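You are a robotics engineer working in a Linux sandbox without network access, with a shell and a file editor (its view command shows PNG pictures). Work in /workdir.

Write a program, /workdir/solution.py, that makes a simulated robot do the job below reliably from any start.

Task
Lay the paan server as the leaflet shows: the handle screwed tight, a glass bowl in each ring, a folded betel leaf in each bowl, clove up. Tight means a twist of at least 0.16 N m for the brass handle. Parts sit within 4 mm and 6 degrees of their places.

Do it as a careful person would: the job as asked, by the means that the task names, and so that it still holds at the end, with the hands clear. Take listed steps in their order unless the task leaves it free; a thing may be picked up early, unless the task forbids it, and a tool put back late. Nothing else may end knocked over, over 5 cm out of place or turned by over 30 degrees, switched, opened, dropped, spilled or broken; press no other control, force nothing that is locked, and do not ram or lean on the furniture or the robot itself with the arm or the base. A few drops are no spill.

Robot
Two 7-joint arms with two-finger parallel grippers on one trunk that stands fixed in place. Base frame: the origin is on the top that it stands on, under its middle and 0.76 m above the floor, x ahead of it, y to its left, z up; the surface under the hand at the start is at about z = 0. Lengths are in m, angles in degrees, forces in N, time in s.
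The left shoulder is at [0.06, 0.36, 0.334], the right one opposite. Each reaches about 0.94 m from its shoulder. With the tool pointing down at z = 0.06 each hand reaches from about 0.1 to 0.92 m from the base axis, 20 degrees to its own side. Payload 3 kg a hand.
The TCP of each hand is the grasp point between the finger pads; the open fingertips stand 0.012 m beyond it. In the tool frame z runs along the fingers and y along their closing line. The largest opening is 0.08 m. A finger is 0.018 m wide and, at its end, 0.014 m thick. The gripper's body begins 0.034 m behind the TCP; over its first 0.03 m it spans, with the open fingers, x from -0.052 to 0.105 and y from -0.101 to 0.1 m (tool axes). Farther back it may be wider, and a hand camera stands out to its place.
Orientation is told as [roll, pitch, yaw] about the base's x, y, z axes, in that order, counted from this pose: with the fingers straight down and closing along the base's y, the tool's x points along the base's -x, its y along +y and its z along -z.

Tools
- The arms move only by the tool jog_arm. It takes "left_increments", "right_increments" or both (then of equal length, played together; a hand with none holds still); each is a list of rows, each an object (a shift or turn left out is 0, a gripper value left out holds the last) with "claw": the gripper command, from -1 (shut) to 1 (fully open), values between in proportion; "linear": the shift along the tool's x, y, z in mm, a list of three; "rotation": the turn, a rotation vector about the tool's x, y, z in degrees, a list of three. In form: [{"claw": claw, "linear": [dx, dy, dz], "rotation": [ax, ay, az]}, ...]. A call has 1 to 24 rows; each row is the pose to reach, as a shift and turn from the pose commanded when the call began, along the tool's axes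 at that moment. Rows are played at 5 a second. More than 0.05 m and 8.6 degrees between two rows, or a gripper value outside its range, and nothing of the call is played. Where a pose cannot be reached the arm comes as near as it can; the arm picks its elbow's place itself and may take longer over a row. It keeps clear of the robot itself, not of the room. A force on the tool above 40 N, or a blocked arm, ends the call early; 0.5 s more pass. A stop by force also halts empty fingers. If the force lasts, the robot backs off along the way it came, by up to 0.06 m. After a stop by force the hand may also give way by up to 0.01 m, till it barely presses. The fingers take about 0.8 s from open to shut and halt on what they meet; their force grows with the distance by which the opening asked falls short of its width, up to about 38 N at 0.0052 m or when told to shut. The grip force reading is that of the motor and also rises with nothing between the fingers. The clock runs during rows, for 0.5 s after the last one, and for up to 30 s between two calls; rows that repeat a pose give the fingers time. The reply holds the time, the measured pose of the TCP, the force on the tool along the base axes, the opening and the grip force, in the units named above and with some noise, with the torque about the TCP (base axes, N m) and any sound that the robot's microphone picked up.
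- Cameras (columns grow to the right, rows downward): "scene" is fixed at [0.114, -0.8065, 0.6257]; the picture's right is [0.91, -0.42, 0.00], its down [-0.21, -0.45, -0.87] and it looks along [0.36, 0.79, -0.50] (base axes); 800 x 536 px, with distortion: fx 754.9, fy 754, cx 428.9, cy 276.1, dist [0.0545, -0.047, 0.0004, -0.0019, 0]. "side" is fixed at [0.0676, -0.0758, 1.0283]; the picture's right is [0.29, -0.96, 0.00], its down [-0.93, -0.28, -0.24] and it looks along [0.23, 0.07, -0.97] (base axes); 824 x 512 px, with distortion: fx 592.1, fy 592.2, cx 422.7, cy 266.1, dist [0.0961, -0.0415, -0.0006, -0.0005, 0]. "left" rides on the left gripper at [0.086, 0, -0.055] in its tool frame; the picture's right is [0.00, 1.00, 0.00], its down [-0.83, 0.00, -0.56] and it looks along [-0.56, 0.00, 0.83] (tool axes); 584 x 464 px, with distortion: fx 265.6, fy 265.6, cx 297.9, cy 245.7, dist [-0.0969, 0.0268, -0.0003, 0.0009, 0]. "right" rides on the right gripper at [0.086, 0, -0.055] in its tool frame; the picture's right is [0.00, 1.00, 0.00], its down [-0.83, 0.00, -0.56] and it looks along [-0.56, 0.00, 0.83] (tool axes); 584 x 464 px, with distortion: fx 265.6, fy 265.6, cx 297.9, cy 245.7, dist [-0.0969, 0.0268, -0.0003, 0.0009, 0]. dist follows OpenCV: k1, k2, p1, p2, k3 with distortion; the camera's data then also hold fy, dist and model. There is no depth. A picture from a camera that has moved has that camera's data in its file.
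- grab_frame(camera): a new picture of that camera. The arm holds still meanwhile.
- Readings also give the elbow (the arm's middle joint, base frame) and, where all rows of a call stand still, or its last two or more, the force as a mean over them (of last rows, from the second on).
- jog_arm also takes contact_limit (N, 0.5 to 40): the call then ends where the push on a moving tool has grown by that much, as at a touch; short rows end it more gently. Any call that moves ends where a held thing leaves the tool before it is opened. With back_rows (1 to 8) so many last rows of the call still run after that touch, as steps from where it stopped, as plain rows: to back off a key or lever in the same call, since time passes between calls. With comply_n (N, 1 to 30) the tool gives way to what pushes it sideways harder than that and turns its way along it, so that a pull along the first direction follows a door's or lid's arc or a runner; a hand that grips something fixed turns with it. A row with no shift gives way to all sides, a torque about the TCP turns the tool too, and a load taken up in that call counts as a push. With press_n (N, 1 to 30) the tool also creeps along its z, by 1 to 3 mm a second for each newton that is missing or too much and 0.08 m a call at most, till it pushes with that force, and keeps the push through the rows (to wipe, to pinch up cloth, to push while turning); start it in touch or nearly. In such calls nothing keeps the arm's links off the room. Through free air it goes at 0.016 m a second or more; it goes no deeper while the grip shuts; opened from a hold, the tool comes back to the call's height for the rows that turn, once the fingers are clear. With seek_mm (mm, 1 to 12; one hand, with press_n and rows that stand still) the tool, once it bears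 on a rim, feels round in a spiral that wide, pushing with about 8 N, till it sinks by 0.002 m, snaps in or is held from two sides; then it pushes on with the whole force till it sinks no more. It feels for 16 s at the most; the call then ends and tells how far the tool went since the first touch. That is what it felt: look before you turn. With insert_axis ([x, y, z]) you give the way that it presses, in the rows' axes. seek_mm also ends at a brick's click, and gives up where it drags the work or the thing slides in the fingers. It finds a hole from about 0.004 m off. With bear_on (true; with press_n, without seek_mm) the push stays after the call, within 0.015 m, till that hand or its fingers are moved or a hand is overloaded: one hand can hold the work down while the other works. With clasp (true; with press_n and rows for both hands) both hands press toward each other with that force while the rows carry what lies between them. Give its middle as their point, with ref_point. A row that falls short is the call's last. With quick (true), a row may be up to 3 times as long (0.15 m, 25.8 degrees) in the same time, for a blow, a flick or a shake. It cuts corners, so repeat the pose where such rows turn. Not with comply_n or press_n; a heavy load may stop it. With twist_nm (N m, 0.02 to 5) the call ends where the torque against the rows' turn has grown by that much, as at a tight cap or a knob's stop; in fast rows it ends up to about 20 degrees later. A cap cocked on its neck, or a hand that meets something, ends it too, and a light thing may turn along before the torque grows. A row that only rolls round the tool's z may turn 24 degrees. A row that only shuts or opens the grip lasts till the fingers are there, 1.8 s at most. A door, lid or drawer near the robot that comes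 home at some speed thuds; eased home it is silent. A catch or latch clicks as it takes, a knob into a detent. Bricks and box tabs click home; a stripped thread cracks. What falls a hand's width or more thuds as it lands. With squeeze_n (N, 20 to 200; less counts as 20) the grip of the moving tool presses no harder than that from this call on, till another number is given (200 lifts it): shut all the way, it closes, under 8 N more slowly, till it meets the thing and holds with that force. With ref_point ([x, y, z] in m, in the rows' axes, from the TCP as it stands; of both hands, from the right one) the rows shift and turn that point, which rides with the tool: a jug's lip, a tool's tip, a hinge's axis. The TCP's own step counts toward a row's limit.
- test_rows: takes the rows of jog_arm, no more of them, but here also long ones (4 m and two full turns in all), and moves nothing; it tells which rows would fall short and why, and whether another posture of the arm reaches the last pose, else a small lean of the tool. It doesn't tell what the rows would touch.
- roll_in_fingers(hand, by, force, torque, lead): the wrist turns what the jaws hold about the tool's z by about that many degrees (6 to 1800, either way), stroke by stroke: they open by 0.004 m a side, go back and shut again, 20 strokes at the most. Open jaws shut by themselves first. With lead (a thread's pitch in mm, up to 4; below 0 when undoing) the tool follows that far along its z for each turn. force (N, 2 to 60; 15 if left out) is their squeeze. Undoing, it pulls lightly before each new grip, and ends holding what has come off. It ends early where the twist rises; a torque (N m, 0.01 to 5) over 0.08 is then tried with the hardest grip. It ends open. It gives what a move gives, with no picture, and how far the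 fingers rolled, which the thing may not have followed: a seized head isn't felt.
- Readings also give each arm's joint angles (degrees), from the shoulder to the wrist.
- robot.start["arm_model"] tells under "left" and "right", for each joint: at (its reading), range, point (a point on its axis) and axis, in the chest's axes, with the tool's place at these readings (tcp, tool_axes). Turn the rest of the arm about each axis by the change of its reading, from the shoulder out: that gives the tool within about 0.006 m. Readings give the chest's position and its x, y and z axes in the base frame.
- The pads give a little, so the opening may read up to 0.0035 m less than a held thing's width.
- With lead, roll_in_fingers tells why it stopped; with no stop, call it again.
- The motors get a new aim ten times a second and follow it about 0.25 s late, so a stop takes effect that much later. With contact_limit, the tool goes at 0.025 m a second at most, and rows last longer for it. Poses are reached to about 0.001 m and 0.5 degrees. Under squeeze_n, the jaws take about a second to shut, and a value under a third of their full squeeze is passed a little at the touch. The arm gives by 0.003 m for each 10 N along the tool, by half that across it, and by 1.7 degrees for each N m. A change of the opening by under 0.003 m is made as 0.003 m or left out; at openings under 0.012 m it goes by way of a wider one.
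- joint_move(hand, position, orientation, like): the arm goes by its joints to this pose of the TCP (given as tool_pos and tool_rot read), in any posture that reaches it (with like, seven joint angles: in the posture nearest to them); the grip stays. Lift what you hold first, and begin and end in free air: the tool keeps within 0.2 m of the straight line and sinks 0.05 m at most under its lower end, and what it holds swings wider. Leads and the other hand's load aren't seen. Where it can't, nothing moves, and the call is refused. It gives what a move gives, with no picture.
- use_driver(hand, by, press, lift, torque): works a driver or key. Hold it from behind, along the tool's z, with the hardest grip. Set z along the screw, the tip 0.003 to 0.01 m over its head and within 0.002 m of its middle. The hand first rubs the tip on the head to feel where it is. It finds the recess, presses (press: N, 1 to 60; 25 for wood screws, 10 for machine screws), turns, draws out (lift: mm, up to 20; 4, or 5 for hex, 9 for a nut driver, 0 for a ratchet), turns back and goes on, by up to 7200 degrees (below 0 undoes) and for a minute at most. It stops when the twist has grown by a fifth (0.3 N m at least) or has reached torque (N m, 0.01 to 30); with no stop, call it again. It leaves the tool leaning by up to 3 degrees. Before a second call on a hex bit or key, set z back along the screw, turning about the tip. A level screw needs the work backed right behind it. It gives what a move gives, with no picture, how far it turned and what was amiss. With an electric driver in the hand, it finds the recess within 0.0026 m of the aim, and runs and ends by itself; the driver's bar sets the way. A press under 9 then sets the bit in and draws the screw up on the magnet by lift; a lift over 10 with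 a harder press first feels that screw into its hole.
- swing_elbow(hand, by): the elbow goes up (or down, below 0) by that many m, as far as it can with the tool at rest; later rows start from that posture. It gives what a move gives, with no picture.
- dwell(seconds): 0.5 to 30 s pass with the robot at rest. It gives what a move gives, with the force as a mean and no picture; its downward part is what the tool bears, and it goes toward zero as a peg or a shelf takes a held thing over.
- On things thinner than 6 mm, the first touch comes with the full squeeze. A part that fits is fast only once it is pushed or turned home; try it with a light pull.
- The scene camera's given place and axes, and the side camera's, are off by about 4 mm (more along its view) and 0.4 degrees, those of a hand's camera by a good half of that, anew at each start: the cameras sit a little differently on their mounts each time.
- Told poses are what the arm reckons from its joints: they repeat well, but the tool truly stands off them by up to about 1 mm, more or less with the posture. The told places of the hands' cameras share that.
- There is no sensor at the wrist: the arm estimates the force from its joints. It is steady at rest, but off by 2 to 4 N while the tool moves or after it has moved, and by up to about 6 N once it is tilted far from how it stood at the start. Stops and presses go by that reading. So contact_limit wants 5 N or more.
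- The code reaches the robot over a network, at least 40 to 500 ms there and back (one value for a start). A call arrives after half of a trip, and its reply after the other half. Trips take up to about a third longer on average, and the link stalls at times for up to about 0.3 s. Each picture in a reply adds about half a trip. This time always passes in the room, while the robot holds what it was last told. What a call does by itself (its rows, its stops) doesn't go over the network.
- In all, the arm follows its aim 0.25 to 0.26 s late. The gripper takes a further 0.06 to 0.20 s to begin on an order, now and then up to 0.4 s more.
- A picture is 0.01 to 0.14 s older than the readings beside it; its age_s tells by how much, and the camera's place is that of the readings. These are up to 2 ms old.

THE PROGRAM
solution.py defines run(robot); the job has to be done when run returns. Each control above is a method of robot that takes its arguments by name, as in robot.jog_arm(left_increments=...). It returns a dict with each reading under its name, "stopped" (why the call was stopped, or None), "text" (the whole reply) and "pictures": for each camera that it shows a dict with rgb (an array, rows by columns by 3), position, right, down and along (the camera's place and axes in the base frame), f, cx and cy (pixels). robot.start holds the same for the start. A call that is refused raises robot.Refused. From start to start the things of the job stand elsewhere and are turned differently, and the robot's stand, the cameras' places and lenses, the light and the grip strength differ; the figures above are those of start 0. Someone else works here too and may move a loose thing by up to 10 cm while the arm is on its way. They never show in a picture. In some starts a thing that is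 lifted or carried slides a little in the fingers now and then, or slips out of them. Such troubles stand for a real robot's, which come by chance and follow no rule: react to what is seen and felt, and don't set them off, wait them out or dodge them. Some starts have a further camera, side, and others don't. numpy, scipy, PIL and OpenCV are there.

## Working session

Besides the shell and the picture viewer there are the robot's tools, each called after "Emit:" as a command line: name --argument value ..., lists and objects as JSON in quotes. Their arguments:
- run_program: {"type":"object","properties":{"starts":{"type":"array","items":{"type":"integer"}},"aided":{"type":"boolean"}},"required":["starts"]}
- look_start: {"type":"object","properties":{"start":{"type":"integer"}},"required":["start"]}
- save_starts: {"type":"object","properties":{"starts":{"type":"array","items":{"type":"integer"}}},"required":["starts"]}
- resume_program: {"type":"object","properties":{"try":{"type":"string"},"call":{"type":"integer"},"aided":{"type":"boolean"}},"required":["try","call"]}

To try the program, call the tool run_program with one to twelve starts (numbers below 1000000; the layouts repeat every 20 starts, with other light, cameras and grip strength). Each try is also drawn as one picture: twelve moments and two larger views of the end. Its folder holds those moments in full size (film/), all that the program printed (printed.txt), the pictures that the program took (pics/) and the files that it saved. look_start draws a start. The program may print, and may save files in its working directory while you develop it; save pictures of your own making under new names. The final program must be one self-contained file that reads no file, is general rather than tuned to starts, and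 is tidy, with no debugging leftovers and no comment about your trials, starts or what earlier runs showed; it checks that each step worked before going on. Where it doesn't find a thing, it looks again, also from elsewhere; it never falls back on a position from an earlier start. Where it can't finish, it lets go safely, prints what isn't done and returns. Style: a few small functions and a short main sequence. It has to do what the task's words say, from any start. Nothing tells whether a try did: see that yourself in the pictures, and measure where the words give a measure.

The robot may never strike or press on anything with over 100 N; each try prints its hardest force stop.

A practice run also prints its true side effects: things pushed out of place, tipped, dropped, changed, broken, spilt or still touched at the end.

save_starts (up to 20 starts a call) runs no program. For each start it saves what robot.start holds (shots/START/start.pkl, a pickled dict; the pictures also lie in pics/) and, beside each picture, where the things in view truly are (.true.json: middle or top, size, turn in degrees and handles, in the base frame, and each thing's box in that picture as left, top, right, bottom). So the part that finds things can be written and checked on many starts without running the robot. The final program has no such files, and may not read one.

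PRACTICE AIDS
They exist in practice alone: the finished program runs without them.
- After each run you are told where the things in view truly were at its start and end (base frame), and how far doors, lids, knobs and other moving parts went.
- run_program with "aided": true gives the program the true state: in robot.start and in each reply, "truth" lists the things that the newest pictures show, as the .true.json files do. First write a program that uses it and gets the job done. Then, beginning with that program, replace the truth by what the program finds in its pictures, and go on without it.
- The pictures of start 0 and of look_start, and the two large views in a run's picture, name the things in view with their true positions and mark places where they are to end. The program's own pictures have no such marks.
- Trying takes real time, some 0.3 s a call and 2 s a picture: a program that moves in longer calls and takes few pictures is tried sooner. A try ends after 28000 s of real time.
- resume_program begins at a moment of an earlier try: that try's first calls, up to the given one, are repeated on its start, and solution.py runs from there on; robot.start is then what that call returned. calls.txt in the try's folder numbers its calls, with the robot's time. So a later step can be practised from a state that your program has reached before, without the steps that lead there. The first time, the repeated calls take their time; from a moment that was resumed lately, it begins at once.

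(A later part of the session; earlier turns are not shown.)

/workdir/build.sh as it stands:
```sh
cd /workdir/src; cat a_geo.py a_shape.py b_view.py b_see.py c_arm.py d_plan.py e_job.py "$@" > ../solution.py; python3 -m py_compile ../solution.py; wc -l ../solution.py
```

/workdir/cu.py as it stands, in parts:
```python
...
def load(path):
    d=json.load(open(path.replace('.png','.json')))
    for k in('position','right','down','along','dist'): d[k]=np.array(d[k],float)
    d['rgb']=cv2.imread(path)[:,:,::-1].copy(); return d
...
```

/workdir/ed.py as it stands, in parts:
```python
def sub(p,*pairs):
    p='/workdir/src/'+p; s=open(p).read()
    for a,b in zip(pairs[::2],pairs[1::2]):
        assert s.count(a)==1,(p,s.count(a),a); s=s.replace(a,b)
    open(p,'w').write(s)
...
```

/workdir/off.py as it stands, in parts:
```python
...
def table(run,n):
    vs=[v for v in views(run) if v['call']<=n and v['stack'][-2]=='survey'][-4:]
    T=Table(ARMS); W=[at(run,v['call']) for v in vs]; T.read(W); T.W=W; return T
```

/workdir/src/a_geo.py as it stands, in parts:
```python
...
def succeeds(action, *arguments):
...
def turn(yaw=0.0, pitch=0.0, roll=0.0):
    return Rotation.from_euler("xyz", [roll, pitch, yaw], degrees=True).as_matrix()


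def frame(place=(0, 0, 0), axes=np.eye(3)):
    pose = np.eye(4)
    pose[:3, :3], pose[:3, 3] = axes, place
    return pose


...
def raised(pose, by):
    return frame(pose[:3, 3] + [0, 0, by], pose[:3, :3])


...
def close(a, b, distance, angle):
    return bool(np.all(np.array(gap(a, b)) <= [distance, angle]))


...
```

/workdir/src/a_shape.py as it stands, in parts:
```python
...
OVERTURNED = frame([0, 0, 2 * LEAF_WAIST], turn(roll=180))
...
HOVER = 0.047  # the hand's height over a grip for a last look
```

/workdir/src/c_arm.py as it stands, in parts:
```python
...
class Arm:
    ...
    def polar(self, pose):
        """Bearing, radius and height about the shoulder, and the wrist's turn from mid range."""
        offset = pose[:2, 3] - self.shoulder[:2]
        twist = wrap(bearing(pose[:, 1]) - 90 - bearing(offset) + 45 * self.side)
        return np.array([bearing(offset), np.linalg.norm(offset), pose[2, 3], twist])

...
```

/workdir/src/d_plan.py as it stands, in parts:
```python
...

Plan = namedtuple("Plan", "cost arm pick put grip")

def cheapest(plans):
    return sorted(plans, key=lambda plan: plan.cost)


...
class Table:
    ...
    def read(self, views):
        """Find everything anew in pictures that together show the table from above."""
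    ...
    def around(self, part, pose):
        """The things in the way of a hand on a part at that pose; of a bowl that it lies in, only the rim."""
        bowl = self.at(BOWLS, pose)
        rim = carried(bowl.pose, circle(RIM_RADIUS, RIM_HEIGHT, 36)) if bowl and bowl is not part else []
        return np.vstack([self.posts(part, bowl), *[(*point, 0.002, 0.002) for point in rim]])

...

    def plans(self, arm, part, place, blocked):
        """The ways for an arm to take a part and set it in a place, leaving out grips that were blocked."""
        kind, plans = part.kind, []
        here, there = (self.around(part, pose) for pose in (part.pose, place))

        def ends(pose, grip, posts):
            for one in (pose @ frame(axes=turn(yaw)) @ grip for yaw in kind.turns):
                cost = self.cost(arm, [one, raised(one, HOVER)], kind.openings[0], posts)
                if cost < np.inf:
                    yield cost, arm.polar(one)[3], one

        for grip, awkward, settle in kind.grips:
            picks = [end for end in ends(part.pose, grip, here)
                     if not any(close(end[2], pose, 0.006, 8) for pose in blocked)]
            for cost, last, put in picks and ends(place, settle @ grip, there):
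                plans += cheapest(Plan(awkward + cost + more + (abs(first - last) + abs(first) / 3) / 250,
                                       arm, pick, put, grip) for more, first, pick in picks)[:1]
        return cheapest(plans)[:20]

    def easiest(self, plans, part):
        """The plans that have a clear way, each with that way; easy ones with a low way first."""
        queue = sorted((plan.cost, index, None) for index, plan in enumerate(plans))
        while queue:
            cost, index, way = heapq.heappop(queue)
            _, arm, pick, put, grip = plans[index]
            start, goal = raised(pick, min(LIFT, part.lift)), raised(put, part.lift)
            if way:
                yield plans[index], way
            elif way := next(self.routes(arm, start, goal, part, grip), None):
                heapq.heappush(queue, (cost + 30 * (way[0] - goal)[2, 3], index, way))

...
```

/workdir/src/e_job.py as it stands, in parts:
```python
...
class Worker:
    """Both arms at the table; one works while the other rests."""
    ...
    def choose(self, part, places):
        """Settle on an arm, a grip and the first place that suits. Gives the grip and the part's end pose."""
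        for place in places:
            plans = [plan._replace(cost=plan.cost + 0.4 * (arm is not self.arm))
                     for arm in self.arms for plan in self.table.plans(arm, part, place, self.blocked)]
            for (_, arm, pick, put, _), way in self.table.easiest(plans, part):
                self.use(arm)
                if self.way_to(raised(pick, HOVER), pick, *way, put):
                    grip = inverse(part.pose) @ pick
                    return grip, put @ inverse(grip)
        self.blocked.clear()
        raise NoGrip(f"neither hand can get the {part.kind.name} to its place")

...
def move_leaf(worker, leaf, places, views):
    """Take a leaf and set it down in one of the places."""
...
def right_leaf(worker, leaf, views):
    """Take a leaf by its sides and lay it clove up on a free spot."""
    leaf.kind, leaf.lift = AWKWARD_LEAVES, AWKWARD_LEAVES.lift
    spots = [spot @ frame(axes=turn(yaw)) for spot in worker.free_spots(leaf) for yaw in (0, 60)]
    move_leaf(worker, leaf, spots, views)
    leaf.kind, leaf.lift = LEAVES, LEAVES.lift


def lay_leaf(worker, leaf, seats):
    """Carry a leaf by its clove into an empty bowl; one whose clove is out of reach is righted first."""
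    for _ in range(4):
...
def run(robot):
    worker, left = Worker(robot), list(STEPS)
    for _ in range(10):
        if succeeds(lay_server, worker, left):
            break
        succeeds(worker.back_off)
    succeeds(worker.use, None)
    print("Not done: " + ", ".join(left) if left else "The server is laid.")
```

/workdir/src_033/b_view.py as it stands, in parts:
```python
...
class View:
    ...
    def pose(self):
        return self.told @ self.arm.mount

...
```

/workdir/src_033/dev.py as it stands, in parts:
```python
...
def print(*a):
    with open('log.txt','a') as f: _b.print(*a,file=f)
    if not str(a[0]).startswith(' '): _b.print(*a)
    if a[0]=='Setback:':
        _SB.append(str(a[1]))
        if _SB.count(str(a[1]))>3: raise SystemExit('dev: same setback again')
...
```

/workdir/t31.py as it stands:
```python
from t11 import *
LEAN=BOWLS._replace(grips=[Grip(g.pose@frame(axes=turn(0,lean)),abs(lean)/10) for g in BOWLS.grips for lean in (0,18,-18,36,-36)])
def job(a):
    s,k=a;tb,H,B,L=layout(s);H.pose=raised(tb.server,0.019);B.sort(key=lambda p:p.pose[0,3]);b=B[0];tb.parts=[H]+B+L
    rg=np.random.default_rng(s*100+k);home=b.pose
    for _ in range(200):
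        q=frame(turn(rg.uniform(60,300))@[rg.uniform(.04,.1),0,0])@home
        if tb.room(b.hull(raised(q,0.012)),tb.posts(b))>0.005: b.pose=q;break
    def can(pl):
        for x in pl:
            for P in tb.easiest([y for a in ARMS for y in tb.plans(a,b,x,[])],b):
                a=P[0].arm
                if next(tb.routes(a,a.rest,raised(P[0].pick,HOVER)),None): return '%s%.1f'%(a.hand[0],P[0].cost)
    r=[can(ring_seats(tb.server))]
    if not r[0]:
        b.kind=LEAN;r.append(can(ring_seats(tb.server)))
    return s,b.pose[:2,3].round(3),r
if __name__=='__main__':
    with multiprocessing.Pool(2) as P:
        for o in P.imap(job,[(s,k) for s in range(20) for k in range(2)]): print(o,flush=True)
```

```bash
cd /workdir && cat ed.py && python3 - <<'E'
from ed import *
s=open('src/d_plan.py').read()
a=s.index("    def plans(self");b=s.index("    def easiest(")
s=s[:a]+'''    def holds(self, arm, part, pose, grip):
        """The tool poses that have room for that grip on a part at that pose."""
        posts = self.around(part, pose)
        for one in (pose @ frame(axes=turn(yaw)) @ grip for yaw in part.kind.turns):
            cost = self.cost(arm, [one, raised(one, HOVER)], part.kind.openings[0], posts)
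            if cost < np.inf:
                yield Hold(cost, arm.polar(one)[3], one)

    def picks(self, arm, part, blocked):
        """Each grip that an arm can take on a part, with its holds, leaving out ones that were blocked."""
        for grip in part.kind.grips:
            holds = [hold for hold in self.holds(arm, part, part.pose, grip.pose)
                     if not any(close(hold.pose, pose, 0.006, 8) for pose in blocked)]
            if holds:
                yield grip, holds

    def plans(self, arm, part, picks, place):
        """The best ways for an arm to take a part and set it in a place."""
        plans = []
        for grip, holds in picks:
            for cost, last, put in self.holds(arm, part, place, grip.settle @ grip.pose):
                plans += cheapest(Plan(grip.cost + cost + more + (abs(first - last) + abs(first) / 3) / 250,
                                       arm, pick, put, grip.pose) for more, first, pick in holds)[:1]
        return cheapest(plans)[:20]

'''+s[b:]
s=s.replace('''Plan = namedtuple("Plan"''','''Hold = namedtuple("Hold", "cost twist pose")
Plan = namedtuple("Plan"''')
open('src/d_plan.py','w').write(s)
sub('e_job.py','''        for place in places:
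            plans = [plan._replace(cost=plan.cost + 0.4 * (arm is not self.arm))
                     for arm in self.arms for plan in self.table.plans(arm, part, place, self.blocked)]
''','''        picks = {arm: list(self.table.picks(arm, part, self.blocked)) for arm in self.arms}
        for place in places:
            plans = [plan._replace(cost=plan.cost + 0.4 * (arm is not self.arm))
                     for arm in self.arms for plan in self.table.plans(arm, part, picks[arm], place)]
''','''    """Take a leaf by its sides and lay it clove up on a free spot."""
''','''    """Take a leaf by its sides and lay it on a free spot: clove up, or as it lies if there is no room to turn it."""
''','''    move_leaf(worker, leaf, spots, views)
    leaf.kind''','''    try:
        move_leaf(worker, leaf, spots, views)
    except NoGrip:
        leaf.pose = leaf.pose @ OVERTURNED
        move_leaf(worker, leaf, spots, views)
    leaf.kind''')
E
sed -i 's/tb.plans(a,\([a-z]\),\([a-z]*\),\[\])/tb.plans(a,\1,list(tb.picks(a,\1,[])),\2)/' t11.py t31.py t32.py
cat src/res.py; sh build.sh dev.py res.py; grep -n "Setback\|survey" runs/032_start110/log.txt | cut -c1-90 | head
```

```text
def sub(p,*pairs):
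    p='/workdir/src/'+p; s=open(p).read()
    for a,b in zip(pairs[::2],pairs[1::2]):
        assert s.count(a)==1,(p,s.count(a),a); s=s.replace(a,b)
    open(p,'w').write(s)
def between(p,a,b,new):
    p='/workdir/src/'+p; s=open(p).read(); i=s.index(a); j=s.index(b,i+1) if b else len(s)
    open(p,'w').write(s[:i]+new+s[j:])
_wi=Worker.__init__
def _w(s,r): _wi(s,r); s.tight=True; s.tried=[frame([.35,-.137,.008]),frame([.265,-.121,.008])]
Worker.__init__=_w
1469 ../solution.py
3: survey 39 10.1s stand 0.554 cups 4 [('h', 472, -36, 8, 0), ('l', 200, -76, 8, 0), ('l',
108:Setback: the leaf is not in the fingers
109: survey 267 13.3s stand 0.554 cups 3 [('h', 306, 154, 20, 0), ('l', 338, -31, 13, 39),
126:Setback: the leaf is not in the fingers
127: survey 315 13.3s stand 0.554 cups 3 [('h', 305, 155, 18, 0), ('l', 338, -29, 13, 39),
152:Setback: the leaf is not in the fingers
153: survey 396 18.5s stand 0.554 cups 3 [('h', 305, 155, 18, 0), ('l', 366, 153, 22, 0), 
159:Setback: neither hand can get the leaf to its place
160: survey 426 16.7s stand 0.554 cups 3 [('h', 305, 154, 19, 0), ('l', 366, 153, 22, 0), 
167:Setback: neither hand can get the leaf to its place
```

```bash
cd /workdir && sed -n '60,153p' runs/032_start110/log.txt | grep -v "test:\|seat_bowls\|check_server\|0.00885 ->\|grasp . [13] " | cut -c1-170; sed -n '378,388p' runs/032_start110/calls.txt; cat > src/res.py <<'E'
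_wi=Worker.__init__
def _w(s,r): _wi(s,r); s.tight=True; s.tried=[frame([*p,.008]) for p in ((.237,.35),(.355,.35),(.473,.35),(.2,-.077),(.309,-.02))]
Worker.__init__=_w
E
sh build.sh dev.py res.py
```

```text
 grip 154 r 0.0048306 -> 0.0051 1.4 [0.1747 0.0027 0.0336] [13.5, -1.3, -179.9] [-0.4, -0.4, 2.6]
 dwelt 155 0.0051 0.2
 grip 157 r 0.0048112 -> 0.0051 1.6 [0.1747 0.0026 0.0336] [13.5, -1.3, -179.8] [-0.5, -0.4, 1.5]
 dwelt 158 0.0051 1.1
 grip 160 r 0.0047918 -> 0.0046 0.1 [0.1747 0.0026 0.0336] [13.5, -1.3, -179.9] [-0.5, -0.4, 1.3]
 dwelt 161 0.0051 0.8
 grip 163 r 0.0047724 -> 0.0048 2.0 [0.1747 0.0027 0.0337] [13.5, -1.3, -179.8] [-0.5, -0.3, 1.5]
 dwelt 164 0.0048 1.6
 green 166 3780.0 0.86 leaf [193  -4  36] t34.1 err [0.5 0.5 0.8] T27 y-5.8
 green 170 4151.0 0.80 leaf [273 210  84] t15.3 err [-0.5  0.   0.6] T9 y-8.0
 grip 173 r 0.013 -> 0.0129 0.1 [0.2821 0.2083 0.0585] [0.0, -17.7, -10.0] [0.8, -0.1, -0.1]
 clove 186 True yaw 15.5 leaf [201 -76   8] t0.0 err [-0.3  0.7  0.5] T0 y-0.5 f0.97
 grip 194 l 0.00485 -> 0.0048 2.0 [ 0.2021 -0.0762  0.039 ] [0.1, 0.0, -154.1] [-0.7, -0.5, 0.6]
 dwelt 195 0.0048 2.1
 green 197 1083.0 0.89 leaf [202 -76  38] t0.1 err [1.5 1.1 0.3] T1 y-0.1
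 green 201 2766.0 0.87 leaf [368 156  80] t0.2 err [ 0.9  1.5 -0.6] T1 y-0.2
 grip 205 l 0.013 -> 0.0129 0.0 [0.3679 0.154  0.0535] [0.3, 0.0, -139.8] [-0.7, 0.5, 1.1]
 clove 214 True yaw 86.9 leaf [310 -19   8] t0.0 err [0.6 0.6 0.5] T0 y-0.1 f0.97
 grip 227 r 0.00485 -> 0.0055 0.0 [ 0.3105 -0.02    0.0388] [-0.2, -0.4, 136.5] [0.0, -1.1, 2.4]
 dwelt 228 0.0055 0.0
 grip 230 r 0.0048306 -> 0.0051 1.9 [ 0.3105 -0.02    0.0388] [-0.2, -0.4, 136.5] [-0.1, -1.1, 2.3]
 dwelt 231 0.0048 1.1
 grip 233 r 0.0048112 -> 0.0057 0.1 [ 0.3105 -0.02    0.0387] [-0.2, -0.4, 136.5] [-0.1, -1.2, 2.3]
 dwelt 234 0.0057 0.0
 grip 236 r 0.0047918 -> 0.0053 0.5 [ 0.3105 -0.02    0.0386] [-0.2, -0.4, 136.5] [0.0, -1.1, 2.3]
 dwelt 237 0.0053 0.2
 grip 239 r 0.0047724 -> 0.0053 0.8 [ 0.3104 -0.02    0.0393] [-0.2, -0.4, 136.5] [0.6, -1.2, 3.0]
 dwelt 240 0.0051 0.7
 grip 242 r 0.004753 -> 0.0051 1.7 [ 0.3103 -0.02    0.0391] [-0.2, -0.4, 136.5] [0.4, -1.3, 2.1]
 dwelt 243 0.0051 1.6
 green 245 1037.0 0.91 leaf [310 -20  37] t0.4 err [ 0.4 -0.5 -0.4] T0 y-0.5
 green 249 2669.0 0.00 leaf [272  99  80] t0.4 err [-94.  -53.9  59.7] T0 y-1.2
Setback: the leaf is not in the fingers
 survey 267 13.3s stand 0.554 cups 3 [('h', 306, 154, 20, 0), ('l', 338, -31, 13, 39), ('l', 366, 153, 22, 0), ('l', 276, 209, 22, 0), ('b', 369, 155, 16, 0), ('b', 273, 
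 clove 281 False yaw 59.7 leaf [330 -19  29] t139.5 err [0.6 1.3 1.2] T140 y4.2 f0.85
   stop 289 stopped in row 1 (left hand): the held thing left  rows 1 from [0.3383, -0.0241, 0.0268] [-0.1, 0.0, 0.6] to [0.3389, -0.024, 0.0288] [-1.5, -0.2, 0.8] 0.0377
 grip 289 l 0.0375 -> 0.0377 0.3 [ 0.3389 -0.024   0.0288] [1.4, -18.4, 140.6] [-1.5, -0.2, 0.8]
 dwelt 290 0.0382 1.1
 grip 291 l 0.041499999999999995 -> 0.0412 0.5 [ 0.339  -0.0242  0.0289] [1.4, -18.4, 140.6] [-1.0, -0.2, 0.4]
 grip 292 l 0.03735 -> 0.038 1.8 [ 0.339  -0.0245  0.0296] [1.4, -18.4, 140.6] [-1.2, -1.2, 2.2]
 dwelt 293 0.0377 1.5
   stop 294 stopped in row 3 (left hand): the held thing left  rows 5 from [0.3389, -0.0243, 0.0294] [-1.8, -0.4, 1.7] to [0.339, -0.024, 0.0439] [-0.4, -0.5, -0.1] 0.037
 green 296 5761.0 0.00 leaf [329 -19  61] t136.1 err [ 0.1 -0.8 33.6] T140 y1.6
Setback: the leaf is not in the fingers
 survey 315 13.3s stand 0.554 cups 3 [('h', 305, 155, 18, 0), ('l', 338, -29, 13, 39), ('l', 366, 153, 22, 0), ('l', 276, 206, 25, 17), ('b', 369, 156, 16, 0), ('b', 273,
 clove 330 False yaw 66.6 leaf [330 -17  31] t139.5 err [-0.1  1.5  3.4] T140 y5.6 f0.79
 grip 338 r 0.0375 -> 0.0386 3.0 [ 0.3295 -0.0259  0.0293] [-6.4, -10.8, 101.8] [0.9, -0.9, 1.4]
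 dwelt 339 0.0382 2.5
 green 341 4743.0 0.78 leaf [330 -17  61] t137.9 err [-0.5  1.3  3.3] T140 y1.6
 green 345 4749.0 0.73 leaf [209 -71  68] t72.1 err [ 2.9  1.3 -0. ] T75 y2.3
 grip 348 r 0.049 -> 0.0492 0.1 [ 0.2041 -0.0709  0.0446] [12.4, 58.2, 30.0] [-0.9, -1.1, 3.0]
 clove 360 True yaw 85.2 leaf [176 -63   0] t0.0 err [ 0.3 -0.3  0.5] T0 y0.2 f0.99
 grip 368 l 0.00485 -> 0.0053 0.4 [ 0.1762 -0.0635  0.0319] [-0.1, 0.2, 135.0] [-1.8, -0.2, 0.4]
 dwelt 369 0.0053 0.5
 grip 371 l 0.0048306 -> 0.0051 0.1 [ 0.1761 -0.0635  0.0318] [-0.1, 0.2, 135.0] [-1.7, -0.1, 0.5]
 dwelt 372 0.0051 1.6
 green 374 1190.0 0.94 leaf [176 -63  30] t0.3 err [ 0.  -0.3  0.8] T0 y-0.0
 green 378 2746.0 0.00 leaf [273 100  80] t0.2 err [ 6.3 59.2 78.7] T140 y59.9
Setback: the leaf is not in the fingers
 survey 396 18.5s stand 0.554 cups 3 [('h', 305, 155, 18, 0), ('l', 366, 153, 22, 0), ('l', 265, 47, 11, 52), ('l', 277, 204, 28, 33), ('b', 369, 155, 16, 0), ('b', 272, 
378 824.4 s grab_frame
379 824.9 s test_rows
380 828.7 s jog_arm
381 829.0 s test_rows
382 834.7 s jog_arm
383 836.3 s jog_arm
384 836.6 s grab_frame
385 837.3 s test_rows
386 839.9 s jog_arm
387 840.2 s grab_frame
388 840.8 s test_rows
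1469 ../solution.py
```

Emit:
resume_program --try "032_start110" --call 380 --aided true

```text
start 110: the program crashed; ended at 1744 s after 414 calls; force stops 0; side effects: server board r is still touched; picture: runs/037_start110/film.png
truly, at the start (base frame, m): paan server middle [0.305, 0.155, 0.016], turned -90.0 degrees; glass serving bowl middle [0.237, 0.35, 0.035], turned -90.0 degrees; folded betel leaf middle [0.199, -0.08, 0.02], turned -104.0 degrees; glass serving bowl middle [0.355, 0.35, 0.035], turned -50.0 degrees; folded betel leaf middle [0.309, -0.015, 0.02], turned 87.0 degrees; glass serving bowl middle [0.473, 0.35, 0.035], turned -10.0 degrees; folded betel leaf middle [0.182, -0.004, 0.015], turned -132.0 degrees; brass handle middle [0.472, -0.035, 0.071], turned -91.0 degrees; lid middle [0.6, -0.28, 0.093], turned -102.0 degrees; leaflet middle [0.65, 0.108, 0.133], turned -91.0 degrees; steel cup of rock sugar middle [0.47, -0.155, 0.02], turned -90.0 degrees; honey jar middle [0.6, -0.28, 0.048], turned -102.0 degrees; steel cup of fennel seeds middle [0.38, -0.15, 0.02], turned -90.0 degrees; steel cup of cardamom pods middle [0.415, -0.235, 0.02], turned -90.0 degrees; steel tumbler middle [0.615, 0.515, 0.049], turned -90.0 degrees; leaf board middle [0.357, -0.033, 0.01], turned -91.0 degrees
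truly, at the end (base frame, m): paan server middle [0.305, 0.155, 0.016], turned -90.0 degrees; glass serving bowl middle [0.272, 0.1, 0.043], turned 175.0 degrees; folded betel leaf middle [0.366, 0.149, 0.033], turned -89.0 degrees; glass serving bowl middle [0.368, 0.155, 0.043], turned -51.0 degrees; folded betel leaf middle [0.26, 0.043, 0.013], turned 89.0 degrees; glass serving bowl middle [0.274, 0.21, 0.043], turned 125.0 degrees; folded betel leaf middle [0.279, 0.211, 0.033], turned 32.0 degrees; brass handle middle [0.305, 0.155, 0.082], turned -61.0 degrees; leaf board middle [0.359, -0.033, 0.009], turned -91.0 degrees; steel cup of fennel seeds middle [0.38, -0.15, 0.02], turned -90.0 degrees; steel cup of rock sugar middle [0.47, -0.155, 0.02], turned -90.0 degrees; steel cup of cardamom pods middle [0.415, -0.235, 0.02], turned -90.0 degrees; bowl board middle [0.355, 0.35, 0.004], turned -90.0 degrees; fresh betel leaf middle [0.399, 0.594, 0.005], its own corners [[0.341, 0.611, 0.004], [0.356, 0.552, 0.006], [0.412, 0.562, 0.005], [0.395, 0.629, 0.004]], 100% lying open; steel thali middle [0.37, 0.56, 0.012], turned -90.0 degrees; fresh betel leaf middle [0.321, 0.555, 0.005], its own corners [[0.297, 0.498, 0.004], [0.355, 0.504, 0.005], [0.324, 0.62, 0.004], [0.321, 0.62, 0.004]], 100% lying open
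Setback: the right hand did not get there (out of reach)
Setback: the leaf is not where it was expected
Setback: the leaf is not where it was expected
Setback: the fingers met something beside the leaf
Setback: the fingers met something beside the leaf
Setback: the leaf is not where it was expected
Setback: the fingers met something beside the leaf
Setback: neither hand can get the leaf to its place
Setback: the fingers met something beside the leaf
dev: same setback again
```

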